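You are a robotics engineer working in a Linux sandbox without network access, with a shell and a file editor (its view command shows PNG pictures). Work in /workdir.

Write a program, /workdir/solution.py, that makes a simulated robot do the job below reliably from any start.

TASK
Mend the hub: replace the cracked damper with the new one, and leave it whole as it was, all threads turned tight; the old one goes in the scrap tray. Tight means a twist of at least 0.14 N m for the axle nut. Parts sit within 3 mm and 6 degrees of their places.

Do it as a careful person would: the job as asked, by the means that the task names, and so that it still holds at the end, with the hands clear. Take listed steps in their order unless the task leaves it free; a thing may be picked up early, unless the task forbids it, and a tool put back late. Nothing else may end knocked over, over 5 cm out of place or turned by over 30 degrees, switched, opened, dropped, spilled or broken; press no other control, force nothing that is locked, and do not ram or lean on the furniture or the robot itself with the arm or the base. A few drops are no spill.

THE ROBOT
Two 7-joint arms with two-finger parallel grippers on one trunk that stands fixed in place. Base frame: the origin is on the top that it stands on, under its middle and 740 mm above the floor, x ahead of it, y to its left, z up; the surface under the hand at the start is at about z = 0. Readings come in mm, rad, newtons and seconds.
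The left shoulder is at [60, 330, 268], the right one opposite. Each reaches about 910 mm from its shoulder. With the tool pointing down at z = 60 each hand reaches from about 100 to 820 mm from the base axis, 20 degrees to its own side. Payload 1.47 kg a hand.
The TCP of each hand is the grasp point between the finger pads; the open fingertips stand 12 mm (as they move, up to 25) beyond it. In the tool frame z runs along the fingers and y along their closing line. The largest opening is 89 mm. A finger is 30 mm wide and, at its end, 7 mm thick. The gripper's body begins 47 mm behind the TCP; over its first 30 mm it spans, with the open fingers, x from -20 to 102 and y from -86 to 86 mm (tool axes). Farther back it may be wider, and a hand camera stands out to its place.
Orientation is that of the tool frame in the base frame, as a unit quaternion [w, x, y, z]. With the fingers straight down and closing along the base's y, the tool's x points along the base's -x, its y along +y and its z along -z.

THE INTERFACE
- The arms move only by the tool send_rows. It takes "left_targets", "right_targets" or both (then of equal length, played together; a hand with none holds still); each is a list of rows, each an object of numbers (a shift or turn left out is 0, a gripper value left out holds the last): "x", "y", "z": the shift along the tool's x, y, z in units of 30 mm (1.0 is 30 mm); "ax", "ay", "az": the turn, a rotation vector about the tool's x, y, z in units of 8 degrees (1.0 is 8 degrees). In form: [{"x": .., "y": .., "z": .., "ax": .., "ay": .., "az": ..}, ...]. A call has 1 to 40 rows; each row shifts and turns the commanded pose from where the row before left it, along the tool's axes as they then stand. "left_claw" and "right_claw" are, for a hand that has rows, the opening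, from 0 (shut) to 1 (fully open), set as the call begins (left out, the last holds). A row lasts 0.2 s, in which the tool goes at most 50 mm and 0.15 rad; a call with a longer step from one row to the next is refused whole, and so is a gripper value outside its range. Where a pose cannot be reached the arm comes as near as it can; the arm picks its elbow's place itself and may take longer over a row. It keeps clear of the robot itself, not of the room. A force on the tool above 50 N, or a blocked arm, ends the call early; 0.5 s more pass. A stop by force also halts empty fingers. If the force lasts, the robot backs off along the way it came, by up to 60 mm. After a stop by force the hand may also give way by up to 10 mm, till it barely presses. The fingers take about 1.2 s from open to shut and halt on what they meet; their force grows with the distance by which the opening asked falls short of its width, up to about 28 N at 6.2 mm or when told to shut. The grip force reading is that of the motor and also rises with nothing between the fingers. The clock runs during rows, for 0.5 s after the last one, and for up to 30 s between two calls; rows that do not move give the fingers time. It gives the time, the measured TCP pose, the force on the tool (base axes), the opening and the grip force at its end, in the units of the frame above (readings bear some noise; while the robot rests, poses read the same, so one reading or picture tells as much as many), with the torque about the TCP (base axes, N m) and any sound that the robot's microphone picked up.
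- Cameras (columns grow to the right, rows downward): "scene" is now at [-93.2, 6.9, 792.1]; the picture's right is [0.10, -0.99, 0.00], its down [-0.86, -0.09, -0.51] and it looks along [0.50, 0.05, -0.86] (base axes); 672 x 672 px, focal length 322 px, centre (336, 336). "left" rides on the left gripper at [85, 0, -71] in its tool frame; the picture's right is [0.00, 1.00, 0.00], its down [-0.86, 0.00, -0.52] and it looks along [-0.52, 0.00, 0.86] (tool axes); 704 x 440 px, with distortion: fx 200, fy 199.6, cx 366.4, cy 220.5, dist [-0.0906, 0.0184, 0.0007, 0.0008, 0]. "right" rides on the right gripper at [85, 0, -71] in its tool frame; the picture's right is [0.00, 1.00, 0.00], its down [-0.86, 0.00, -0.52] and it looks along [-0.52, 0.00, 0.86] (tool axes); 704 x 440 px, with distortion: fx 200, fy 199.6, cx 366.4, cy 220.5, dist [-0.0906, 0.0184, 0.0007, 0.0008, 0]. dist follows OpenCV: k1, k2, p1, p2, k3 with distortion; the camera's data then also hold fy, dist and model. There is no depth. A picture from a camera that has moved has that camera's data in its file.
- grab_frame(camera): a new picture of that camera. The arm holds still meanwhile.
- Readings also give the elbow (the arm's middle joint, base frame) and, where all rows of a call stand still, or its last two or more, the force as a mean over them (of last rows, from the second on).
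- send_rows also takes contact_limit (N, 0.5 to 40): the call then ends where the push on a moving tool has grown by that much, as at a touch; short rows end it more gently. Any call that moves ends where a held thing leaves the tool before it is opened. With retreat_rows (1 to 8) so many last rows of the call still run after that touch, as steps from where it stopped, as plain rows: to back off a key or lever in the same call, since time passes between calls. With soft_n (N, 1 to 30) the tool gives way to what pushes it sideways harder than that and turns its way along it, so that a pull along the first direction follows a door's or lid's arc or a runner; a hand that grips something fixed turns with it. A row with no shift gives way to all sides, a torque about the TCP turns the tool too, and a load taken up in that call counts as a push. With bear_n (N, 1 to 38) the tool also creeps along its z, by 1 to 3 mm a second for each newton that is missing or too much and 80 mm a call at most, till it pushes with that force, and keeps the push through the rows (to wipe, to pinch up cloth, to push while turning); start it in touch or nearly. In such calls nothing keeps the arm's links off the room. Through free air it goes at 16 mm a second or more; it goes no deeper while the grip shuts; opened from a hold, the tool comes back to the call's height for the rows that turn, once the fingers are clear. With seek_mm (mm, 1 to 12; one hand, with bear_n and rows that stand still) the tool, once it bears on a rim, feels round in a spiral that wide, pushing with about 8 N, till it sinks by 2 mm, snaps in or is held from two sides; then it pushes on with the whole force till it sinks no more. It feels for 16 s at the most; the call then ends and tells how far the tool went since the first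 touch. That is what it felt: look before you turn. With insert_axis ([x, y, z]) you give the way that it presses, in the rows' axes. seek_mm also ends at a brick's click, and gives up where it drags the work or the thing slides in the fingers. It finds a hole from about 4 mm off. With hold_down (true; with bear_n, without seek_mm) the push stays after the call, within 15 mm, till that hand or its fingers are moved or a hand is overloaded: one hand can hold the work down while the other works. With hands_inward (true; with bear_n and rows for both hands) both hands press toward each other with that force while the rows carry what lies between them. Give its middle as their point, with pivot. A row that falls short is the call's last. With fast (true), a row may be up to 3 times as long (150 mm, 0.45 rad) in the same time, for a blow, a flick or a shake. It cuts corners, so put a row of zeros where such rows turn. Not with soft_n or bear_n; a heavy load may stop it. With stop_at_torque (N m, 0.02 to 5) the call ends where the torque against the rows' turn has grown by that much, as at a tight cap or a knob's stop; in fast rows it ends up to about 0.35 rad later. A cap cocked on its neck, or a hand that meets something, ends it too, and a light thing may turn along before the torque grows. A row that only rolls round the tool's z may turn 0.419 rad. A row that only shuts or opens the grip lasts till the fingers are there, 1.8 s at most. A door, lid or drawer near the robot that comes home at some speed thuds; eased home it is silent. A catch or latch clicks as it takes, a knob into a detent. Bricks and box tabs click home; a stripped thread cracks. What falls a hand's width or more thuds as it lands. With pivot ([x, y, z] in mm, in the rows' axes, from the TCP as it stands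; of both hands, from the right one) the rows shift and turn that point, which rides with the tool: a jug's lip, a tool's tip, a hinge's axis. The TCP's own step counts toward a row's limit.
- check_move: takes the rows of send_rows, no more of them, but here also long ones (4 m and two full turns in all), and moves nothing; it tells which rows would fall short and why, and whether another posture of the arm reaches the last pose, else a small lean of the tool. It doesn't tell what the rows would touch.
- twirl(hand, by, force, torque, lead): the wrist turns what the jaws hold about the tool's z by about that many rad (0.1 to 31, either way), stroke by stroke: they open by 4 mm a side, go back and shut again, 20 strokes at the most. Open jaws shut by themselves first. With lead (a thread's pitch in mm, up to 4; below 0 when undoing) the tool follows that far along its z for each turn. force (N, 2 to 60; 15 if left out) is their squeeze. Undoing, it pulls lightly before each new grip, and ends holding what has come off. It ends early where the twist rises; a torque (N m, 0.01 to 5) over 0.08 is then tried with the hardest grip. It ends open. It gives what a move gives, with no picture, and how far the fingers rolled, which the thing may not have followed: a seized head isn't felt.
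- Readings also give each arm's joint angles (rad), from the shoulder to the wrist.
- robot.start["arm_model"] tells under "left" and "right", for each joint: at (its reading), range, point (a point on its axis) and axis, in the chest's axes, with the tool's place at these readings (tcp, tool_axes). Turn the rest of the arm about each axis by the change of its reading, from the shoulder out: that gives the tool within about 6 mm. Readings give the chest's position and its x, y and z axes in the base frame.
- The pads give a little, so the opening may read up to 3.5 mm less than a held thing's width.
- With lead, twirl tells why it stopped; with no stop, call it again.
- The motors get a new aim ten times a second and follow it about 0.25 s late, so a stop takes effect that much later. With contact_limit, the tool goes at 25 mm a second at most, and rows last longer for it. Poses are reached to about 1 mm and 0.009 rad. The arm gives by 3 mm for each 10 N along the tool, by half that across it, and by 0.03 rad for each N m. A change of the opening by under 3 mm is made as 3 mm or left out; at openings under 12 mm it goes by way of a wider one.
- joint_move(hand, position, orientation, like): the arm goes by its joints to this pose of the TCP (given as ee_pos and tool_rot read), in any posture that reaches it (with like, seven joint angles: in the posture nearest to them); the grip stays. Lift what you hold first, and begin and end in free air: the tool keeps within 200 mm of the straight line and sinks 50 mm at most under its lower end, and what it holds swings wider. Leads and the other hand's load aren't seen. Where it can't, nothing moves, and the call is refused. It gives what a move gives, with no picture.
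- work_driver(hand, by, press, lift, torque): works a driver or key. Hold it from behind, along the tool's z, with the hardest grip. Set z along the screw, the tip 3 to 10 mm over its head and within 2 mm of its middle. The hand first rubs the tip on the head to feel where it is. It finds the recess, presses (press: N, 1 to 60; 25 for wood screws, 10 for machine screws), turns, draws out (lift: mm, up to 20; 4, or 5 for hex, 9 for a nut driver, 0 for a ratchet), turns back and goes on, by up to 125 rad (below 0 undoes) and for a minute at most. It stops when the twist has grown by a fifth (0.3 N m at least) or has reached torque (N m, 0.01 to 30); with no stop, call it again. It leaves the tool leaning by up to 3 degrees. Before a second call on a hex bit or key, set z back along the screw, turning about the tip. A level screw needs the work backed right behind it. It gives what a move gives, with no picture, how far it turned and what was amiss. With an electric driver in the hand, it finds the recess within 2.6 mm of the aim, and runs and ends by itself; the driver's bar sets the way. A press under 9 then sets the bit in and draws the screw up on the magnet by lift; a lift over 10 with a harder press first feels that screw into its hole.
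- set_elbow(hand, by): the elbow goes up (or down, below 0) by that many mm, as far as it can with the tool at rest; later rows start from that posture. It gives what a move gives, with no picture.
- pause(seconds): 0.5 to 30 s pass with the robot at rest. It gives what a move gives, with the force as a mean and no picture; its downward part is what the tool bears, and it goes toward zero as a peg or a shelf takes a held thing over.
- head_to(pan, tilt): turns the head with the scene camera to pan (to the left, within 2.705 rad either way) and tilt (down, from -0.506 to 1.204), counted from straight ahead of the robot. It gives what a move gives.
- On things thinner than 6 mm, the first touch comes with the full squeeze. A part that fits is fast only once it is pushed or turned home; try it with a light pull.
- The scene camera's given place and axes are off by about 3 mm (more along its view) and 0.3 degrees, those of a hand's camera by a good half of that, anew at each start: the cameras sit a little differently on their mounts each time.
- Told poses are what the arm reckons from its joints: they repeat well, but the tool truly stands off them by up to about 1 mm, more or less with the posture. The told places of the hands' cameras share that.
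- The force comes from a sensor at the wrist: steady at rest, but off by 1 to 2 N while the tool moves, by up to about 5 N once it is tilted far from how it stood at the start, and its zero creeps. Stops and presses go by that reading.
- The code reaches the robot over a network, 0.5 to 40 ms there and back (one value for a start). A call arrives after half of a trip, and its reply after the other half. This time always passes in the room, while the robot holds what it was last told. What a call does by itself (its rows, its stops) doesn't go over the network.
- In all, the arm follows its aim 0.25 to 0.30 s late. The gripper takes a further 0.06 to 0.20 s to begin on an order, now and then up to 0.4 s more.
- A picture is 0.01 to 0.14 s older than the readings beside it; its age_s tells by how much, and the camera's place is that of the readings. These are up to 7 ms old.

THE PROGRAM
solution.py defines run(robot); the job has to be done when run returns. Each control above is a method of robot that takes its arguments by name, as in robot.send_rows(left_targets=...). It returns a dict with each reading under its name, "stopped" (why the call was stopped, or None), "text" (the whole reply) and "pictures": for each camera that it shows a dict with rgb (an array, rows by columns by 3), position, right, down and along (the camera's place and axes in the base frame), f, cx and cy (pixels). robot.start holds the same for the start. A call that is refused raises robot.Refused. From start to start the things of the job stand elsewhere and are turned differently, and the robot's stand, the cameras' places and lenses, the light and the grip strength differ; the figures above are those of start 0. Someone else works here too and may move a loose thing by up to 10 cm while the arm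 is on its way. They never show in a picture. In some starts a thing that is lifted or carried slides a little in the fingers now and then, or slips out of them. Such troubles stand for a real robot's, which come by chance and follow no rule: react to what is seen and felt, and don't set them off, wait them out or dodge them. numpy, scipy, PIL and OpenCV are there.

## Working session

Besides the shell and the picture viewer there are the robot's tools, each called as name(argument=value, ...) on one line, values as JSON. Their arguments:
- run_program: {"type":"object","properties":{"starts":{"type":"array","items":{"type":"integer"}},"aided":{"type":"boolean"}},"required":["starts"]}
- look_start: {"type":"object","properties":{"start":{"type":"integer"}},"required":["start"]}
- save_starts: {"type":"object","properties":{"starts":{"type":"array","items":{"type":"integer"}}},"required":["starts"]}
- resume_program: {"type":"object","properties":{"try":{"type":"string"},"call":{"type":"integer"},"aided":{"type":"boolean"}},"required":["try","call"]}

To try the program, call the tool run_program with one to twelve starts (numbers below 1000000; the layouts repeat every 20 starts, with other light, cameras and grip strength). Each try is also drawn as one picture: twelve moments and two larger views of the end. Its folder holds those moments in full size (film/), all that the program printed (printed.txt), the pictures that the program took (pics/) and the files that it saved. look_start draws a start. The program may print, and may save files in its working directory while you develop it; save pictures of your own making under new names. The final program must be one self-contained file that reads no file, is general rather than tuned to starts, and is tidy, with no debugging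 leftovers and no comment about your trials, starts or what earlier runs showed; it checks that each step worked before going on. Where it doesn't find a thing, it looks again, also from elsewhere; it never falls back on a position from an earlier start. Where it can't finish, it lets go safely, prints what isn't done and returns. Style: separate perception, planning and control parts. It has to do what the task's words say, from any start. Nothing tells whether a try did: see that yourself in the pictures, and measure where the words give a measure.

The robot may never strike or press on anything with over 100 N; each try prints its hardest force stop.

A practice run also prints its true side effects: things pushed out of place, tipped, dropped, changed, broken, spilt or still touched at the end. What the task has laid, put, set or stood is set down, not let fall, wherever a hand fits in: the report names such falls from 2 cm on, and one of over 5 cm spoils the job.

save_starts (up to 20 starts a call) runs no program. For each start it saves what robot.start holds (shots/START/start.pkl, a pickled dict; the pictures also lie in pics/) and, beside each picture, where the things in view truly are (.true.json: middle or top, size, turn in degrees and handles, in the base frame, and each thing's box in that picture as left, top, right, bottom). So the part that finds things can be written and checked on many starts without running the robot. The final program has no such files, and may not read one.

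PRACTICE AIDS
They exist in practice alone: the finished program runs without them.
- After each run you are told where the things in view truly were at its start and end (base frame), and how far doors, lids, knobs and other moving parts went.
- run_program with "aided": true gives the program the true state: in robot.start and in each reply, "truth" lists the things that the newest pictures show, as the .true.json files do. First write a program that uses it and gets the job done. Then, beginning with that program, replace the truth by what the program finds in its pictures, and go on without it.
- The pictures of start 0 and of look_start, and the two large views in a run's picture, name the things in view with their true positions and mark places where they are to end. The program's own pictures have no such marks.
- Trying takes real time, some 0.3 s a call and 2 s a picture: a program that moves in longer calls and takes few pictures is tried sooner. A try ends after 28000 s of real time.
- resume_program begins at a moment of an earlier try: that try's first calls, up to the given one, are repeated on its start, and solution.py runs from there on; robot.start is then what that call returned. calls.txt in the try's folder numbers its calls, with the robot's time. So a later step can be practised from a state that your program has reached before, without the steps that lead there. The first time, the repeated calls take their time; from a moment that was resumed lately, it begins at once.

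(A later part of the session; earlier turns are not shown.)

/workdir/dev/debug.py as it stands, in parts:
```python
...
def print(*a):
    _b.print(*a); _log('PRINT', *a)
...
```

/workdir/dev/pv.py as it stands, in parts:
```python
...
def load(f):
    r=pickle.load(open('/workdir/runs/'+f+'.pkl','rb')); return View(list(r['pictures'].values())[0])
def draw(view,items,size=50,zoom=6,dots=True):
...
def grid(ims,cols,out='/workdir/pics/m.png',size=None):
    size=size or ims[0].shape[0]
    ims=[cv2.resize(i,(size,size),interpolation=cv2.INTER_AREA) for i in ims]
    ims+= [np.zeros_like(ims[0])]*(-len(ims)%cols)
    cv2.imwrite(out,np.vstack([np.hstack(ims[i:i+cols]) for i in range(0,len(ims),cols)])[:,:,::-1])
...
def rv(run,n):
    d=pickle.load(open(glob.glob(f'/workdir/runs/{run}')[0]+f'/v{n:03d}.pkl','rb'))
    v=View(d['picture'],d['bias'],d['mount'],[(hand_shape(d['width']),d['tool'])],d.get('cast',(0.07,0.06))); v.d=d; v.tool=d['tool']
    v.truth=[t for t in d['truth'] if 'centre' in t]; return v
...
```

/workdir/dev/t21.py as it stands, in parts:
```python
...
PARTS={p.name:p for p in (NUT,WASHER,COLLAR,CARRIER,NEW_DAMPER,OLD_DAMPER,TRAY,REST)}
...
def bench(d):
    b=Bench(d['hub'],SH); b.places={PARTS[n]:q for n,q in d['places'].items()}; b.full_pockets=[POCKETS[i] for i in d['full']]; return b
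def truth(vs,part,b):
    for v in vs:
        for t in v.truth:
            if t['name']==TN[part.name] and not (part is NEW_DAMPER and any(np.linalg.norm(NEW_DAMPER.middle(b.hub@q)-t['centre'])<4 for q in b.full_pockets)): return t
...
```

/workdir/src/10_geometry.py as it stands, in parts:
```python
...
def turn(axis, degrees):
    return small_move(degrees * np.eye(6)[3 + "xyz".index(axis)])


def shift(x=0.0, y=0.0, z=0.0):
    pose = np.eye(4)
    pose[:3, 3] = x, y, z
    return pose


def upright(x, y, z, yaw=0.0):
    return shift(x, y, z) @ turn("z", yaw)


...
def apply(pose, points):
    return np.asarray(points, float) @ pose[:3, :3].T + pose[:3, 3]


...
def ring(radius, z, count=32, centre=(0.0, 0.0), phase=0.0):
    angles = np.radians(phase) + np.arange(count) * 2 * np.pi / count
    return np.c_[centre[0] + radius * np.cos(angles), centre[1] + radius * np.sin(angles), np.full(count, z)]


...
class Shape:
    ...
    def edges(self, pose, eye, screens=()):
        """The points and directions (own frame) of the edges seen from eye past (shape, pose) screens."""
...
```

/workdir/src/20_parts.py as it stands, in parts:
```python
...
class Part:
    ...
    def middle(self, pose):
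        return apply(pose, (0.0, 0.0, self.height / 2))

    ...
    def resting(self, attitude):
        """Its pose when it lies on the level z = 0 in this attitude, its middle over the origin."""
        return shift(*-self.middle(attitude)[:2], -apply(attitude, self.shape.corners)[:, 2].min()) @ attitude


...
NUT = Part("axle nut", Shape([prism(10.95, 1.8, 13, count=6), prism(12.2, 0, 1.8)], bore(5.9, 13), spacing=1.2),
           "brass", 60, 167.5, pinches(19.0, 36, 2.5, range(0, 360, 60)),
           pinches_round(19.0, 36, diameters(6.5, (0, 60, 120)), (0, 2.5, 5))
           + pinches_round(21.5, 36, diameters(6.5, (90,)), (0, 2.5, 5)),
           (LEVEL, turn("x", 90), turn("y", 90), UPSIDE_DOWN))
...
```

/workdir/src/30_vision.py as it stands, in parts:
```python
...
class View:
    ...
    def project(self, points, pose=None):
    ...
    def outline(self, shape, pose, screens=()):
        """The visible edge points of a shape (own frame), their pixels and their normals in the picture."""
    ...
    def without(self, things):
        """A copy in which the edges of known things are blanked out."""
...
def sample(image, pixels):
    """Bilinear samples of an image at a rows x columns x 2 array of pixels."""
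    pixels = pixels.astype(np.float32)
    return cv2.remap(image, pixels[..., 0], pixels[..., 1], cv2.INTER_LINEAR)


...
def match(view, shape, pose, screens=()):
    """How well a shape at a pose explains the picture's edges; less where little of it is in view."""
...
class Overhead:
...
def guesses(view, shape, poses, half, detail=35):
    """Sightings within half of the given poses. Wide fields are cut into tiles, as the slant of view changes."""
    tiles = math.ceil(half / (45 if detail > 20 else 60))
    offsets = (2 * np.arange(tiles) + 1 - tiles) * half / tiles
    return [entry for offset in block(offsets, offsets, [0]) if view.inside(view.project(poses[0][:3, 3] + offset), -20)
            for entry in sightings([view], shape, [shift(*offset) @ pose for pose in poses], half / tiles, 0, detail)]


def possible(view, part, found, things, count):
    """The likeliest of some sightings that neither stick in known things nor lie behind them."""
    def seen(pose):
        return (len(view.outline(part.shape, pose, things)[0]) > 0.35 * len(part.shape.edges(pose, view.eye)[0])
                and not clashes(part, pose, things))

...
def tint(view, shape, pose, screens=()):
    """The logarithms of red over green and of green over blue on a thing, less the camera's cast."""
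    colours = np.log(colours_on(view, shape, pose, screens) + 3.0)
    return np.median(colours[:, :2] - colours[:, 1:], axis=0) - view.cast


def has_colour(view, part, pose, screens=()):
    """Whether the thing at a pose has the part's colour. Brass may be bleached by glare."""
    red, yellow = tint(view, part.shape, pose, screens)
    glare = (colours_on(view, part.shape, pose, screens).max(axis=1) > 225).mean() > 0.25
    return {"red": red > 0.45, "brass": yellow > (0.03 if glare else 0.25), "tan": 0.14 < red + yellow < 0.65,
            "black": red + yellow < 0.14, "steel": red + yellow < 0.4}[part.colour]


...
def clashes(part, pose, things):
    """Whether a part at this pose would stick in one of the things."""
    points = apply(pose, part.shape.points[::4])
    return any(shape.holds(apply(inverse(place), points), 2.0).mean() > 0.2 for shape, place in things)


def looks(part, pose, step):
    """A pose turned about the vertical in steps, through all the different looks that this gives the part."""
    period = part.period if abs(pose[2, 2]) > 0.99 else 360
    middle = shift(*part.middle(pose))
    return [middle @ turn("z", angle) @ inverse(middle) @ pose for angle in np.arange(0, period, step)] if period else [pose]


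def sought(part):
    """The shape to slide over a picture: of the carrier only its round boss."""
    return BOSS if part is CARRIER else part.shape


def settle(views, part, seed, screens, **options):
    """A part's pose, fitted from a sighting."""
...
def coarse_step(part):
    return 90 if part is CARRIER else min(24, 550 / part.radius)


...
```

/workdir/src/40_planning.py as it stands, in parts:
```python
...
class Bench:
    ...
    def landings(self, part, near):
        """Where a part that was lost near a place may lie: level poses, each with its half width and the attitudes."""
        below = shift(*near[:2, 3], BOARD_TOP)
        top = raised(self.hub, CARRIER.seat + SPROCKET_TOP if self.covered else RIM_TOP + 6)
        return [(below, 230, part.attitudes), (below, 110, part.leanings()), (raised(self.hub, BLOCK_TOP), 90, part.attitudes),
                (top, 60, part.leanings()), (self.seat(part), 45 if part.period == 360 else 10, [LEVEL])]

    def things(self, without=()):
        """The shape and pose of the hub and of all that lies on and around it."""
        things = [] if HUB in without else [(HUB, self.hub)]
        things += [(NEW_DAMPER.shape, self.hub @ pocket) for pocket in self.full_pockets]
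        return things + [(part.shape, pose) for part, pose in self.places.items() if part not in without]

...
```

```bash
cd /workdir && sed -n '/===== refit the collar/,/===== refit the washer/p' runs/020_start27/log.txt | cut -c1-200 | grep -v "^\[[0-9]*\] look" | head -16; sed -n '/\[692\] plan/,/\[726\]/p' runs/020_start24/log.txt | cut -c1-200
```

```text
[429] ===== refit the collar
[429] saved state at call 147 step 9
[429] plan (392.6,-138.7,12.0 h0.1 t0.0) ('right', '(392.6,-138.7,41.0 h30.1 t0.0)', 22.0, 0.81)
[432]    . send_ r 11 {'right_claw': 0.42696629213483145} (391.5,-137.3,85.3 h30.1 t0.2) F [0.3, 0.7, -0.3] Tz 0.01 w 37.9 j7 -0.0 elb [93, -301, 563]  
[432] find collar near (392.6,-138.7,12.0 h0.1 t0.0) 30 -> (392.6,-138.8,11.9 h0.6 t0.0) m 0.73 tint [-0.    0.01] TRUE 393,-139,12/21 h-89 t0
[433]    . send_ r 1  (390.7,-137.9,77.5 h30.6 t0.2) F [0.3, 0.5, 0.4] Tz 0.01 w 37.9 j7 -0.0 elb [99, -303, 562]  
[433] find collar near (392.6,-138.8,11.9 h0.6 t0.0) 30 -> (392.5,-138.6,11.9 h0.3 t0.0) m 0.74 tint [0.   0.02] TRUE 393,-139,12/21 h-89 t0
[435]    . send_ r 8 {'contact_limit': 6} (390.9,-138.4,40.6 h30.6 t0.1) F [-0.1, 0.5, 0.1] Tz 0.01 w 37.9 j7 0.1 elb [140, -310, 554]  
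[436]    . send_ r 1 {'right_claw': 0.0} (390.9,-138.4,40.6 h30.6 t0.1) F [0.0, 0.4, 0.2] Tz 0.0 w 21.1 j7 0.1 elb [140, -310, 554]  
[438]    . send_ r 3  (391.3,-137.9,58.0 h30.6 t0.1) F [0.0, 0.6, -0.2] Tz 0.01 w 0.0 j7 0.0 elb [121, -306, 558] STOP stopped in row 3 (right hand): the held thing left the tool; the commanded pose i
[439]    . send_ r 1 {'right_claw': 0.42696629213483145} (391.3,-137.9,57.9 h30.6 t0.1) F [0.0, 0.8, -0.2] Tz 0.01 w 37.9 j7 0.0 elb [121, -306, 558]  
[439] PRINT Mishap: the collar slipped out of the fingers.
[443]    . send_ r 16  (318.7,-400.5,330.1 h45.0 t0.2) F [-0.2, 0.5, -0.2] Tz 0.01 w 37.9 j7 -1.0 elb [-92, -303, 522]  
[445]    . set_e l 0 {'by': 200} (320.2,399.0,333.3 h-44.7 t0.1) F [-0.6, -0.3, -0.2] Tz -0.02 w 80.8 j7 -1.0 elb [-91, 304, 523]  ['left hand out of reach, approached as far as the arm can: row 1']
[448]    . send_ l 12 {'left_claw': 1.0} (189.9,-81.8,224.1 h-59.7 t0.3) F [-0.6, -0.3, -0.3] Tz -0.01 w 88.8 j7 -0.1 elb [-43, 266, 540]  
[448] hub True (233.7,-156.4,0.0 h0.7 t0.0) m 0.79 [([234.0, -155.0], -90.0)]
[692] plan (401.4,-296.7,21.9 h-84.5 t89.0) None
[692] plan (401.4,-296.7,21.9 h-84.5 t89.0) None
[692] plan (401.4,-296.7,21.9 h-84.5 t89.0) None
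[692] plan (401.4,-296.7,21.9 h-84.5 t89.0) ('right', '(390.3,-292.1,44.0 h67.2 t28.5)', 19.0, 4.52)
[707]    . send_ r 40 {'right_claw': 0.4044943820224719} (370.0,-284.5,171.6 h67.2 t28.7) F [3.1, -1.3, -0.6] Tz -0.02 w 36.4 j7 -0.5 elb [-100, -376, 515]  
[708]    . send_ r 2 {'right_claw': 0.4044943820224719} (372.3,-284.1,84.9 h67.2 t28.7) F [5.3, -2.3, 1.9] Tz -0.04 w 36.4 j7 -0.1 elb [-9, -304, 556]  
[708] look 78 right (372.5,-282.9,84.9 h67.2 t28.7)
[708] find axle nut near (401.4,-296.7,21.9 h-84.5 t89.0) 30 -> (401.5,-296.7,21.8 h-85.5 t89.0) m 0.67 tint [0.13 0.58] TRUE 404,-291,7/22 h156 t90
[710]    . send_ r 1  (374.4,-285.5,75.8 h66.2 t28.4) F [4.5, -2.6, 0.5] Tz 0.0 w 36.4 j7 0.1 elb [10, -301, 560]  
[710] look 79 right (374.6,-284.3,75.8 h66.2 t28.4)
[710] find axle nut near (401.5,-296.7,21.8 h-85.5 t89.0) 30 -> (401.4,-296.9,21.7 h-85.7 t89.0) m 0.67 tint [0.14 0.62] TRUE 404,-291,7/22 h156 t90
[712]    . send_ r 8 {'contact_limit': 6} (390.1,-293.1,45.0 h66.2 t28.8) F [2.8, -1.4, 0.9] Tz -0.02 w 36.4 j7 0.6 elb [81, -313, 564]  
[713]    . send_ r 1 {'right_claw': 0.0} (390.1,-293.2,43.8 h66.2 t28.8) F [3.3, -1.3, -0.5] Tz -0.06 w 19.2 j7 0.6 elb [83, -314, 564]  
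[714]    . send_ r 3  (390.3,-293.1,61.5 h66.2 t28.8) F [3.4, -1.4, -0.7] Tz -0.04 w 19.2 j7 0.4 elb [55, -303, 564]  
[718]    . send_ r 11  (377.4,-142.8,82.6 h29.9 t0.4) F [0.4, -0.9, -0.6] Tz 0.0 w 19.2 j7 0.0 elb [84, -310, 564]  
[719]    . send_ r 1  (377.3,-143.1,72.6 h30.0 t0.5) F [0.3, -0.9, -0.9] Tz -0.01 w 19.2 j7 0.0 elb [92, -307, 563]  
[722]    . send_ r 11 {'contact_limit': 4.0} (377.1,-143.8,48.4 h30.0 t0.4) F [0.1, -0.8, 0.0] Tz -0.01 w 19.2 j7 0.0 elb [113, -301, 560] STOP stopped in row 10 (right hand): the force on the tool ch
[723]    . send_ r 1 {'right_claw': 0.4044943820224719} (377.0,-143.8,48.4 h30.0 t0.4) F [0.3, -0.8, -0.3] Tz -0.01 w 36.4 j7 0.0 elb [113, -301, 560]  
[724]    . send_ r 3  (376.7,-143.9,93.2 h30.0 t0.5) F [0.2, -0.9, -0.6] Tz -0.01 w 36.4 j7 -0.0 elb [74, -313, 565]  
[724] saved state at call 262 step 11
[726]    . send_ r 6 {'right_claw': 1.0} (343.7,-164.8,225.3 h29.9 t0.3) F [0.2, -0.9, -0.6] Tz -0.01 w 88.8 j7 -0.1 elb [-30, -352, 551]  
```

```bash
cd /workdir && cat > /tmp/t.py <<'EOF'
exec(open('/workdir/dev/t21.py').read().split("if __name__")[0])
ims=[]
for n in (56,57,58,80,81,82,78,59):
    v=rv('020_start24',n); t=[t for t in v.truth if t['name']=='axle nut'][0]
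    p=shift(*t['centre'])@upright(0,0,0,t['yaw'])@turn('y',90)@shift(z=-6.5)
    ims.append(draw(v,[(NUT.shape,p)],size=30,zoom=5,dots=False))
grid(ims,4)
EOF
python3 /tmp/t.py
```

```text
(no output)
```

View /workdir/pics/m.png

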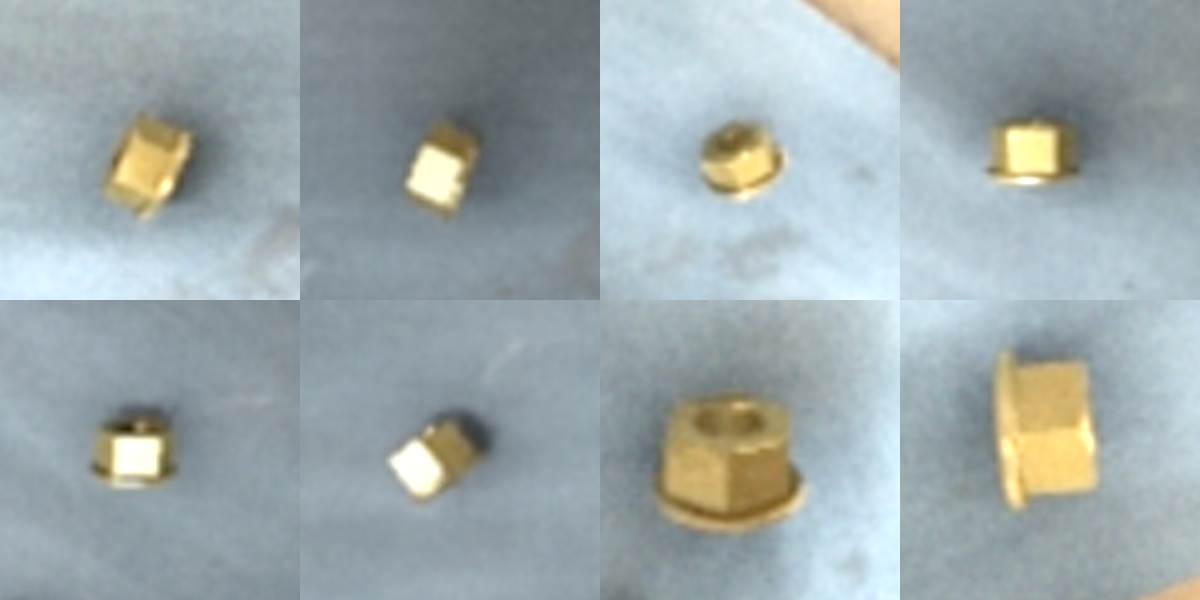

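```bash
cd /workdir && cat > /tmp/t.py <<'EOF'
exec(open('/workdir/dev/t21.py').read().split("if __name__")[0])
def trace(run,n):
    d=pickle.load(open(f'runs/{run}/sus{n:03d}.pkl','rb')); part=PARTS[d['part']]; b=bench(d['bench']); v=rv(run,n); t=truth([v],part,b); things=b.things()
    view=v.without(things); print(run,n,t['centre'],t['tilt'])
    for centre,half,att in b.landings(part,d['fields'][0][0])[:2]:
        found=[e for a in att for e in guesses(view,sought(part),looks(part,centre@part.resting(a),coarse_step(part)),half,16)]
        found.sort(key=lambda e:-e[0]); near=[(i,round(float(e[0]),2)) for i,e in enumerate(found) if np.linalg.norm((part.middle(e[1])-t['centre'])[:2])<12]
        seeds=possible(view,part,found,things,3+half//40)
        out=[]
        for s in seeds:
            p=settle([view],part,s,things,spread=(4,4,2,4,4,6),reaches=(5,4,3,2,1.5))
            out.append((round(np.linalg.norm((part.middle(p)-t['centre'])[:2])),round(match(view,part.shape,p,things),2),int(has_colour(view,part,p,things))))
        print('  ',half,len(found),round(float(found[0][0]),2) if found else 0,'near',near[:4],out)
for n in (56,57,58,80,81,82): trace('020_start24',n)
trace('019_start17',27); trace('019_start15',54); trace('019_start15',71); trace('019_start18',30); trace('019_start23',45); trace('019_start15',90)
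EOF
python3 /tmp/t.py
```

```text
020_start24 56 [404.0, -291.0, 22.0] 90
   230 668 0.59 near [(35, 0.44), (77, 0.41), (98, 0.38), (114, 0.36)] [(169, 0.54, 0), (156, 0.52, 0), (162, 0.49, 0), (87, 0.51, 0), (188, 0.48, 0), (91, 0.54, 0), (191, 0.56, 0), (115, 0.54, 0)]
   110 668 0.53 near [(10, 0.45), (13, 0.44), (19, 0.42), (21, 0.42)] [(85, 0.47, 0), (87, 0.51, 0), (85, 0.44, 0), (87, 0.52, 0), (115, 0.53, 0)]
020_start24 57 [404.0, -291.0, 22.0] 90
   230 772 0.6 near [(61, 0.46), (101, 0.43), (108, 0.42), (126, 0.4)] [(192, 0.52, 0), (185, 0.53, 0), (195, 0.52, 0), (160, 0.54, 0), (185, 0.59, 0), (162, 0.51, 0), (129, 0.52, 0), (186, 0.52, 0)]
   110 823 0.52 near [(21, 0.46), (29, 0.43), (32, 0.43), (40, 0.4)] [(86, 0.37, 0), (156, 0.54, 0), (158, 0.56, 0), (88, 0.38, 0), (152, 0.53, 0)]
020_start24 58 [404.0, -291.0, 22.0] 90
   230 600 0.51 near [(0, 0.51), (1, 0.5), (13, 0.48), (15, 0.48)] [(2, 0.65, 1), (2, 0.64, 1), (419, 0.48, 0), (408, 0.54, 0), (394, 0.49, 0), (125, 0.22, 0), (431, 0.55, 0), (380, 0.73, 0)]
   110 457 0.42 near [] [(308, 0.52, 0), (307, 0.51, 0), (185, 0.51, 1), (183, 0.48, 1), (290, 0.49, 0)]
020_start24 80 [381.0, -135.0, 22.0] 90
   230 637 0.5 near [(37, 0.39), (41, 0.38), (46, 0.37), (61, 0.36)] [(217, 0.43, 0), (218, 0.43, 0), (262, 0.44, 0), (220, 0.51, 0), (243, 0.28, 0), (251, 0.56, 0), (220, 0.41, 0), (232, 0.33, 0)]
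   110 640 0.46 near [(5, 0.4), (9, 0.39), (10, 0.39), (17, 0.37)] [(128, 0.49, 0), (1, 0.33, 1), (126, 0.44, 0), (81, 0.24, 1), (81, 0.4, 1)]
020_start24 81 [381.0, -135.0, 22.0] 90
   230 551 0.55 near [(0, 0.55), (2, 0.51), (33, 0.43), (104, 0.33)] [(1, 0.65, 0), (236, 0.33, 0), (2, 0.57, 0), (235, 0.74, 0), (253, 0.48, 0), (270, 0.37, 0), (237, 0.47, 0), (189, 0.53, 0)]
   110 458 0.54 near [(0, 0.54), (1, 0.51), (2, 0.51), (3, 0.47)] [(1, 0.65, 0), (1, 0.49, 0), (2, 0.57, 0), (1, 0.52, 0), (1, 0.43, 0)]
020_start24 82 [381.0, -135.0, 22.0] 90
   230 771 0.61 near [(48, 0.47), (92, 0.41), (96, 0.41), (102, 0.4)] [(345, 0.54, 0), (338, 0.53, 0), (349, 0.53, 0), (369, 0.57, 0), (90, 0.5, 0), (96, 0.53, 0), (80, 0.59, 0), (302, 0.53, 0)]
   110 784 0.53 near [] [(213, 0.52, 0), (206, 0.22, 0), (308, 0.59, 0), (306, 0.57, 0), (205, 0.43, 0)]
019_start17 27 [418.0, -1.0, 22.0] 90
   230 556 0.5 near [(27, 0.39), (30, 0.38), (34, 0.37), (43, 0.35)] [(188, 0.54, 0), (188, 0.49, 0), (122, 0.33, 0), (163, 0.4, 0), (220, 0.48, 0), (126, 0.39, 0), (175, 0.34, 0), (220, 0.47, 0)]
   110 545 0.49 near [(7, 0.39), (8, 0.39), (9, 0.39), (10, 0.38)] [(100, 0.62, 0), (105, 0.42, 0), (100, 0.58, 0), (103, 0.41, 0), (103, 0.46, 0)]
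019_start15 54 [413.0, -4.0, 24.0] 0
   230 857 0.45 near [(27, 0.33), (32, 0.33), (36, 0.32), (89, 0.28)] [(250, 0.52, 1), (262, 0.38, 0), (250, 0.48, 1), (243, 0.51, 0), (176, 0.57, 0), (262, 0.43, 0), (224, 0.42, 1), (271, 0.32, 0)]
   110 2262 0.37 near [(26, 0.33), (29, 0.33), (34, 0.33), (49, 0.32)] [(115, 0.22, 1), (100, 0.32, 1), (99, 0.17, 1), (102, 0.2, 1), (103, 0.46, 1)]
019_start15 71 [411.0, -2.0, 24.0] 0
   230 809 0.43 near [(20, 0.33), (34, 0.32), (124, 0.25), (220, 0.21)] [(245, 0.5, 0), (264, 0.41, 1), (245, 0.5, 1), (174, 0.59, 1), (264, 0.43, 1), (240, 0.48, 0), (240, 0.45, 0), (108, 0.43, 0)]
   110 2159 0.4 near [(25, 0.33), (37, 0.33), (49, 0.32), (50, 0.32)] [(21, 0.38, 1), (19, -0.09, 1), (22, 0.32, 1), (17, 0.24, 1), (22, 0.17, 1)]
019_start18 30 [455.0, -105.0, 22.0] 90
   230 241 0.61 near [(29, 0.3), (30, 0.29), (46, 0.26)] [(189, 0.56, 1), (428, 0.5, 0), (195, 0.41, 1), (234, 0.43, 1), (408, 0.38, 1), (177, 0.5, 1), (222, 0.36, 1), (221, 0.24, 1)]
   110 183 0.38 near [(4, 0.34), (20, 0.25), (25, 0.25), (51, 0.19)] [(77, 0.12, 1), (10, 0.34, 1), (76, 0.11, 1), (9, 0.15, 1), (4, 0.25, 1)]
019_start23 45 [367.0, -190.0, 21.0] 0
   230 342 0.49 near [(14, 0.38), (53, 0.29), (103, 0.23)] [(294, 0.47, 1), (317, 0.34, 1), (375, 0.53, 1), (406, 0.53, 1), (329, 0.53, 0), (316, 0.53, 1), (375, 0.44, 1), (383, 0.52, 0)]
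   110 358 0.54 near [] [(228, 0.25, 1), (261, 0.43, 1), (250, 0.0, 0), (130, 0.02, 1), (246, 0.21, 0)]
019_start15 90 [319.0, -442.0, 13.0] 0
   230 64 0.9 near [(0, 0.9)] [(1, 0.96, 0), (235, 0.51, 0), (220, 0.32, 0), (290, 0.44, 0), (227, 0.38, 0), (259, 0.34, 0), (263, 0.26, 0), (229, 0.41, 0)]
   110 163 0.9 near [(0, 0.9), (1, 0.87), (2, 0.85)] [(1, 0.96, 0), (2, 0.95, 0), (1, 0.96, 0), (115, 0.51, 0), (115, 0.39, 0)]
```

```bash
cd /workdir && cat > /tmp/t.py <<'EOF'
exec(open('/workdir/dev/t21.py').read().split("if __name__")[0])
def contrast(view, part, pose):
    pixels = view.project(apply(pose, part.shape.corners))
    oval = ring(1, 0, 16)[:, :2] @ np.linalg.cholesky(np.cov(pixels.T)).T
    colours = np.log(sample(view.rgb, pixels.mean(axis=0) + np.multiply.outer((0.3, 0.7, 2.1), oval)) + 6.0)
    steps = colours[2] - np.median(colours[:2], axis=(0, 1))
    level = steps.mean(axis=1, keepdims=True)
    return float(np.percentile(np.linalg.norm(2*(steps - level)+0.3*level, axis=1), 25)), np.median(colours[:2], axis=(0, 1)), np.median(level)
def job(f):
    d=pickle.load(open(f,'rb')); run=f.split('/')[-2]; part=PARTS[d['part']]; b=bench(d['bench']); v=rv(run,d['view']); t=truth([v],part,b); things=b.things()
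    view=v.without(things); out=[]; t0=time.time()
    for k,(centre,half,att) in enumerate(b.landings(part,d['fields'][0][0])):
        found=[e for a in att for e in guesses(view,sought(part),looks(part,centre@part.resting(a),coarse_step(part)),half,16)]
        out+=[(k,float(s),p) for s,p in found if s>0.18]
    return dict(f=f,run=run,n=d['view'],t=t,found=out,dt=time.time()-t0)
if __name__=='__main__':
    from multiprocessing import Pool
    import collections
    fs=sorted(glob.glob('/workdir/runs/019*/sus*.pkl')+glob.glob('/workdir/runs/020*/sus*.pkl')); seen=collections.Counter(); keep=[]
    for f in fs:
        k=(f.split('/')[-2],pickle.load(open(f,'rb'))['part']); seen[k]+=1
        if seen[k]<=(3 if '019' in f else 14): keep.append(f)
    print(len(keep))
    with Pool(2) as P: R=P.map(job,keep,1)
    pickle.dump(R,open('/tmp/found.pkl','wb'))
EOF
cp /tmp/t.py dev/t22.py; time timeout 570 python3 /tmp/t.py
```

```text
82
real	4m18.384s
user	8m28.780s
sys	0m0.538s
```

```bash
cd /workdir && cat > /tmp/u.py <<'EOF'
exec(open('/workdir/dev/t22.py').read().split("def job(f):\n    d=pickle.load(open(f,'rb')); run=f.split('/')[-2]; part=PARTS[d['part']]; b=bench(d['bench']); v=")[0])
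R=pickle.load(open('/tmp/found.pkl','rb'))
def one(r):
    d=pickle.load(open(r['f'],'rb')); part=PARTS[d['part']]; b=bench(d['bench']); v=rv(r['run'],r['n']); things=b.things(); t=r['t']
    rows=[]
    F=sorted(r['found'],key=lambda e:-e[1])[:2500]
    C=[contrast(v,part,p) for k,s,p in F]
    order=np.argsort([-(s+min(c[0],0.6)) for (k,s,p),c in zip(F,C)])[:150]
    for i in order:
        k,s,p=F[i]; c,col,lev=C[i]
        ok=len(v.outline(part.shape,p,things)[0])>0.35*len(part.shape.edges(p,v.eye)[0]) and not clashes(part,p,things)
        if ok: rows.append((k,s,c,*tint(v,part.shape,p,things),lev,has_colour(v,part,p,things),np.linalg.norm((part.middle(p)-t['centre'])[:2]) if t else 999,*part.middle(p)))
    return dict(run=r['run'],n=r['n'],part=part.name,t=t,rows=np.array(rows))
from multiprocessing import Pool
with Pool(2) as P: O=P.map(one,R,1)
pickle.dump(O,open('/tmp/rows.pkl','wb'))
EOF
time python3 /tmp/u.py; cat > /tmp/w.py <<'EOF'
import pickle,numpy as np
O=pickle.load(open('/tmp/rows.pkl','rb'))
f=lambda r:f"k{r[0]:.0f} e{r[1]:.2f} c{r[2]:.2f} ({r[3]:.2f},{r[4]:.2f},L{r[5]:.1f}){'+' if r[6] else '-'}"
for o in sorted(O,key=lambda o:o['part']):
    r=o['rows']
    if not len(r): continue
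    good=r[r[:,7]<22]; bad=r[(r[:,7]>45)&(r[:,6]>0)]
    print(o['run'][1:3]+'_'+o['run'][9:],o['n'],o['part'][:7],'t',o['t'] and o['t']['tilt'],'|',f(good[0]) if len(good) else '-','|',(f(bad[0])+f' @{bad[0,8]:.0f},{bad[0,9]:.0f}') if len(bad) else '')
EOF
python3 /tmp/w.py
```

```text
19_13 15 axle nu t 0 | k1 e0.80 c1.22 (0.05,0.41,L0.1)+ | k0 e0.44 c0.88 (0.10,0.42,L0.6)+ @581,-391
19_13 22 axle nu t 0 | k1 e0.82 c1.22 (0.09,0.53,L0.2)+ | k0 e0.43 c0.87 (0.10,0.43,L0.6)+ @583,-392
19_13 28 axle nu t 0 | k1 e0.86 c0.77 (-0.00,0.30,L0.1)+ | 
19_14 15 axle nu t 0 | k1 e0.75 c1.48 (0.06,0.41,L0.7)+ | k0 e0.48 c0.82 (0.10,0.43,L0.5)+ @615,-366
19_14 21 axle nu t 0 | k1 e0.84 c0.82 (-0.00,0.35,L0.5)+ | 
19_15 109 axle nu t 0 | k1 e0.74 c0.92 (0.09,0.56,L0.8)+ | k0 e0.47 c0.74 (0.11,0.48,L0.5)+ @649,-363
19_15 113 axle nu t 0 | k0 e0.61 c1.05 (0.04,0.40,L0.0)+ | k1 e0.21 c0.60 (0.11,0.34,L0.8)+ @564,-375
19_16 15 axle nu t 0 | k3 e0.44 c0.58 (0.17,0.62,L0.8)+ | 
19_16 22 axle nu t 0 | k1 e0.83 c0.72 (0.03,0.42,L0.7)+ | 
19_17 15 axle nu t 143 | k1 e0.70 c1.15 (0.11,0.56,L-0.3)+ | k0 e0.46 c0.89 (0.07,0.31,L0.4)+ @591,-371
19_17 21 axle nu t 180 | k1 e0.92 c0.97 (-0.05,0.18,L0.2)- | k2 e0.39 c0.35 (0.20,0.29,L-0.1)+ @348,-111
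19_17 27 axle nu t 90 | k1 e0.39 c0.67 (-0.00,0.29,L-0.4)+ | k2 e0.26 c0.46 (0.17,0.26,L-0.4)+ @352,-220
19_18 15 axle nu t 0 | k2 e0.43 c0.39 (0.10,0.53,L0.5)+ | k4 e0.25 c0.93 (0.14,0.55,L0.6)+ @291,-154
19_19 15 axle nu t 180 | k3 e0.51 c1.12 (0.18,0.65,L-0.0)+ | k2 e0.28 c0.34 (0.17,0.27,L-0.3)+ @356,-41
19_19 26 axle nu t 180 | k2 e0.68 c0.27 (0.19,0.58,L0.3)+ | k2 e0.21 c0.54 (0.17,0.26,L-0.3)+ @351,-40
19_19 31 axle nu t 180 | k2 e0.74 c0.20 (0.19,0.58,L0.2)+ | k2 e0.19 c0.60 (0.18,0.27,L-0.2)+ @350,-44
19_23 15 axle nu t 0 | k3 e0.40 c0.50 (0.04,0.45,L0.1)+ | 
19_23 21 axle nu t 0 | k1 e0.84 c1.33 (0.04,0.46,L0.5)+ | k0 e0.47 c0.72 (0.08,0.29,L0.5)+ @531,-340
19_23 25 axle nu t 0 | k1 e0.82 c0.79 (-0.09,0.07,L0.2)+ | 
20_24 56 axle nu t 90 | k1 e0.45 c1.46 (0.07,0.44,L-0.1)+ | k0 e0.40 c0.24 (0.12,0.26,L0.1)+ @476,-364
20_24 57 axle nu t 90 | k1 e0.46 c0.67 (-0.03,0.19,L-0.6)- | 
20_24 58 axle nu t 90 | k0 e0.51 c1.33 (0.07,0.49,L0.0)+ | 
20_24 63 axle nu t 90 | k0 e0.48 c0.78 (-0.03,0.24,L-0.5)- | 
20_24 64 axle nu t 90 | k0 e0.47 c0.70 (-0.03,0.21,L-0.6)- | 
20_24 65 axle nu t 90 | k0 e0.36 c1.13 (0.08,0.44,L0.6)+ | k0 e0.42 c0.29 (0.14,0.26,L-0.1)+ @69,-395
20_24 66 axle nu t 90 | k0 e0.52 c1.33 (0.07,0.47,L0.0)+ | k2 e0.42 c0.21 (0.19,0.29,L0.0)+ @293,-259
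20_24 71 axle nu t 90 | k0 e0.45 c0.77 (-0.03,0.23,L-0.5)- | k2 e0.23 c0.42 (0.19,0.26,L-0.7)+ @307,-278
20_24 72 axle nu t 90 | k1 e0.46 c0.69 (-0.03,0.20,L-0.5)- | 
20_24 73 axle nu t 90 | k0 e0.32 c1.25 (0.07,0.37,L-0.3)+ | k0 e0.45 c0.15 (0.16,0.27,L0.3)+ @91,-391
20_24 74 axle nu t 90 | k0 e0.52 c1.33 (0.07,0.48,L-0.0)+ | k2 e0.41 c0.17 (0.19,0.29,L-0.0)+ @295,-257
20_24 80 axle nu t 90 | k1 e0.40 c1.03 (0.02,0.40,L-0.3)+ | k0 e0.43 c0.17 (0.12,0.26,L0.1)+ @476,-309
20_24 81 axle nu t 90 | k0 e0.55 c0.69 (-0.02,0.21,L-0.7)- | k2 e0.43 c0.26 (0.21,0.27,L0.1)+ @293,-259
20_24 82 axle nu t 90 | k0 e0.47 c0.73 (-0.03,0.17,L0.3)- | 
19_18 30 collar t 90 | k0 e0.30 c0.40 (-0.06,-0.06,L-0.5)+ | k0 e0.40 c0.59 (-0.16,-0.13,L1.3)+ @297,7
19_18 37 collar t 90 | - | k3 e0.27 c0.79 (0.06,0.11,L-0.1)+ @313,-177
19_18 44 collar t 90 | - | k3 e0.21 c0.90 (0.05,0.08,L-0.1)+ @312,-178
19_23 40 collar t 0 | k1 e0.63 c0.73 (-0.01,-0.02,L1.4)+ | k0 e0.33 c0.69 (0.07,0.15,L-0.2)+ @459,-73
19_23 45 collar t 0 | k0 e0.38 c0.25 (-0.03,-0.03,L0.5)+ | k3 e0.27 c0.60 (-0.02,-0.01,L-0.3)+ @261,-232
19_23 50 collar t 0 | k0 e0.45 c0.20 (-0.02,-0.01,L0.4)+ | k3 e0.27 c0.70 (-0.03,-0.02,L-0.4)+ @261,-233
20_27 47 collar t 0 | k1 e0.79 c0.49 (-0.03,-0.04,L1.1)+ | k3 e0.55 c0.43 (0.07,0.21,L-0.6)+ @173,-151
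19_12 41 cracked t 58 | k1 e0.34 c0.58 (0.13,0.16,L0.1)+ | k0 e0.29 c0.65 (0.15,0.25,L1.1)+ @245,331
19_12 42 cracked t 58 | k0 e0.27 c0.81 (0.31,0.17,L-0.1)+ | k0 e0.48 c0.39 (0.15,0.27,L0.6)+ @90,22
19_12 43 cracked t 58 | k1 e0.37 c0.75 (0.13,0.20,L-0.3)+ | k1 e0.48 c0.46 (0.16,0.28,L0.9)+ @93,-0
19_15 42 cracked t 142 | k1 e0.34 c0.76 (0.15,0.17,L-0.1)+ | k1 e0.41 c0.64 (0.06,0.12,L1.1)+ @335,282
19_15 48 cracked t 90 | k1 e0.40 c0.71 (0.15,0.19,L0.1)+ | k3 e0.45 c0.55 (0.12,0.28,L-0.1)+ @259,-212
19_15 54 cracked t 0 | k0 e0.33 c0.78 (0.13,0.18,L-0.1)+ | k1 e0.34 c0.60 (0.10,0.22,L-0.3)+ @511,90
19_20 41 cracked t 90 | - | k1 e0.48 c0.69 (0.05,0.09,L1.1)+ @334,337
19_20 46 cracked t 90 | - | 
19_20 51 cracked t 90 | - | k1 e0.43 c0.46 (0.11,0.20,L0.6)+ @363,350
20_30 34 cracked t 0 | - | k1 e0.32 c0.57 (0.15,0.22,L-0.3)+ @304,22
20_30 35 cracked t 0 | - | k1 e0.48 c0.46 (0.14,0.27,L0.9)+ @96,9
20_30 37 cracked t 0 | - | k2 e0.40 c0.46 (0.13,0.21,L-0.3)+ @308,-0
20_30 38 cracked t 0 | - | k1 e0.51 c0.39 (0.16,0.27,L0.8)+ @93,6
20_30 39 cracked t 0 | k0 e0.38 c0.35 (0.08,0.16,L0.1)+ | k0 e0.20 c0.80 (0.13,0.01,L0.2)+ @364,343
19_13 58 new dam t 180 | k0 e0.54 c0.65 (-0.00,-0.01,L1.1)+ | k3 e0.25 c0.73 (-0.18,-0.10,L0.2)+ @330,-216
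19_13 63 new dam t 180 | k0 e0.54 c0.63 (0.01,-0.01,L1.1)+ | k3 e0.26 c0.71 (-0.18,-0.10,L0.2)+ @330,-215
19_13 71 new dam t 180 | k0 e0.60 c0.74 (0.01,-0.01,L1.1)+ | k2 e0.28 c0.78 (0.02,0.07,L0.6)+ @340,-223
19_15 65 new dam t 90 | k1 e0.47 c0.40 (-0.04,-0.07,L0.7)+ | k3 e0.44 c0.50 (-0.10,-0.06,L-0.4)+ @260,-179
19_15 71 new dam t 0 | k1 e0.38 c0.39 (-0.05,-0.04,L0.8)+ | k3 e0.40 c0.50 (0.04,0.09,L-0.2)+ @293,-170
20_26 44 new dam t 0 | k1 e0.38 c0.28 (-0.07,-0.08,L0.4)+ | k0 e0.29 c0.64 (-0.12,-0.05,L0.8)+ @391,172
19_12 27 sprocke t 0 | k4 e0.51 c0.30 (-0.03,-0.02,L0.3)+ | k3 e0.41 c0.49 (-0.13,-0.07,L-0.3)+ @238,-159
19_14 40 sprocke t 180 | - | k3 e0.40 c1.28 (0.09,0.19,L-2.2)+ @292,-102
19_14 41 sprocke t 180 | - | k3 e0.50 c1.15 (0.13,0.07,L1.2)+ @323,-108
19_14 42 sprocke t 180 | k1 e0.27 c0.34 (-0.04,-0.04,L-0.5)+ | k1 e0.35 c0.60 (-0.10,-0.01,L1.1)+ @409,-177
19_16 66 sprocke t 180 | - | k1 e0.30 c0.73 (-0.10,-0.05,L0.9)+ @342,-274
19_16 67 sprocke t 180 | - | k1 e0.44 c0.65 (-0.05,-0.00,L1.1)+ @283,-314
19_16 68 sprocke t 180 | - | k1 e0.58 c0.40 (-0.20,-0.11,L0.8)+ @432,-421
19_17 63 sprocke t 0 | k0 e0.71 c0.24 (-0.02,-0.02,L0.3)+ | k3 e0.28 c0.61 (-0.18,-0.12,L-0.6)+ @340,-144
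19_20 27 sprocke t 0 | k4 e0.50 c0.25 (-0.03,-0.03,L0.3)+ | k3 e0.44 c0.45 (-0.09,-0.07,L-0.1)+ @287,-156
19_22 34 sprocke t 180 | - | k1 e0.32 c0.70 (-0.11,-0.05,L0.8)+ @343,-274
19_22 35 sprocke t 180 | - | k1 e0.51 c0.63 (-0.10,-0.02,L1.0)+ @287,-313
19_22 36 sprocke t 180 | - | k3 e0.41 c0.66 (0.07,0.11,L1.4)+ @252,-266
19_15 19 washer t 0 | k0 e0.93 c0.37 (-0.05,0.12,L-0.2)+ | k2 e0.29 c0.35 (0.13,0.26,L-0.5)+ @354,-231
19_15 20 washer t 0 | k1 e0.66 c0.35 (0.07,0.43,L0.1)+ | k2 e0.22 c0.39 (0.15,0.28,L-0.5)+ @351,-228
19_15 90 washer t 0 | k1 e0.90 c0.29 (-0.06,-0.05,L-0.2)- | k1 e0.38 c0.28 (0.12,0.26,L0.5)+ @331,-557
19_16 33 washer t 0 | k0 e0.93 c0.36 (-0.01,0.11,L-0.3)+ | k1 e0.45 c0.37 (0.12,0.26,L0.7)+ @337,-608
19_16 37 washer t 0 | k1 e0.81 c0.44 (0.09,0.52,L0.2)+ | k2 e0.28 c0.41 (0.14,0.26,L-0.5)+ @353,-282
19_16 44 washer t 0 | k1 e0.93 c0.46 (0.02,0.36,L-0.1)+ | k2 e0.31 c0.39 (0.14,0.25,L-0.6)+ @354,-281
19_17 44 washer t 0 | k1 e0.94 c0.40 (-0.07,-0.01,L-0.0)- | k0 e0.18 c0.10 (0.11,0.27,L0.2)+ @505,-577
19_17 48 washer t 0 | k1 e0.91 c0.50 (0.02,0.42,L-0.0)+ | k1 e0.36 c0.10 (0.15,0.29,L0.1)+ @159,-343
19_17 93 washer t 17 | k0 e0.80 c0.63 (-0.02,0.26,L-0.2)+ | k2 e0.30 c0.39 (0.15,0.25,L-0.6)+ @355,-228
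19_22 19 washer t 0 | k1 e0.71 c0.98 (-0.04,0.20,L-0.1)+ | k1 e0.49 c0.31 (0.15,0.27,L0.6)+ @343,-608
real	0m37.430s
user	1m12.293s
sys	0m0.551s
```

```bash
cd /workdir && cat > /tmp/t.py <<'EOF'
exec(open('/workdir/dev/t21.py').read().split("if __name__")[0])
ims=[]
for run,n,name in (('020_start30',34,'cracked damper'),('020_start30',35,'cracked damper'),('020_start30',37,'cracked damper'),('019_start20',41,'cracked damper'),('019_start18',37,'axle collar'),('019_start18',30,'axle collar')):
    v=rv(run,n); t=[t for t in v.truth if t['name']==name][0]
    d=pickle.load(open(f'runs/{run}/sus{n:03d}.pkl','rb')); print(run,n,t['centre'],d['fields'][0][0][:2,3])
    im=v.rgb.clip(0,255).astype(np.uint8).copy(); cv2.circle(im,tuple(int(x) for x in v.project(t['centre'])),26,(255,0,255),1); ims.append(im)
cv2.imwrite('pics/m.png',np.vstack([np.hstack(ims[i:i+2]) for i in (0,2,4)])[:,:,::-1])
EOF
python3 /tmp/t.py
```

```text
020_start30 34 [432.0, 95.0, 24.0] [275.63 132.85]
020_start30 35 [432.0, 95.0, 24.0] [204.34  55.47]
020_start30 37 [432.0, 95.0, 24.0] [275.63 132.85]
019_start20 41 [264.0, 312.0, 17.0] [373.21 226.69]
019_start18 37 [455.0, -105.0, 22.0] [ 284.09 -154.57]
019_start18 30 [455.0, -105.0, 22.0] [ 338.25 -149.85]
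```

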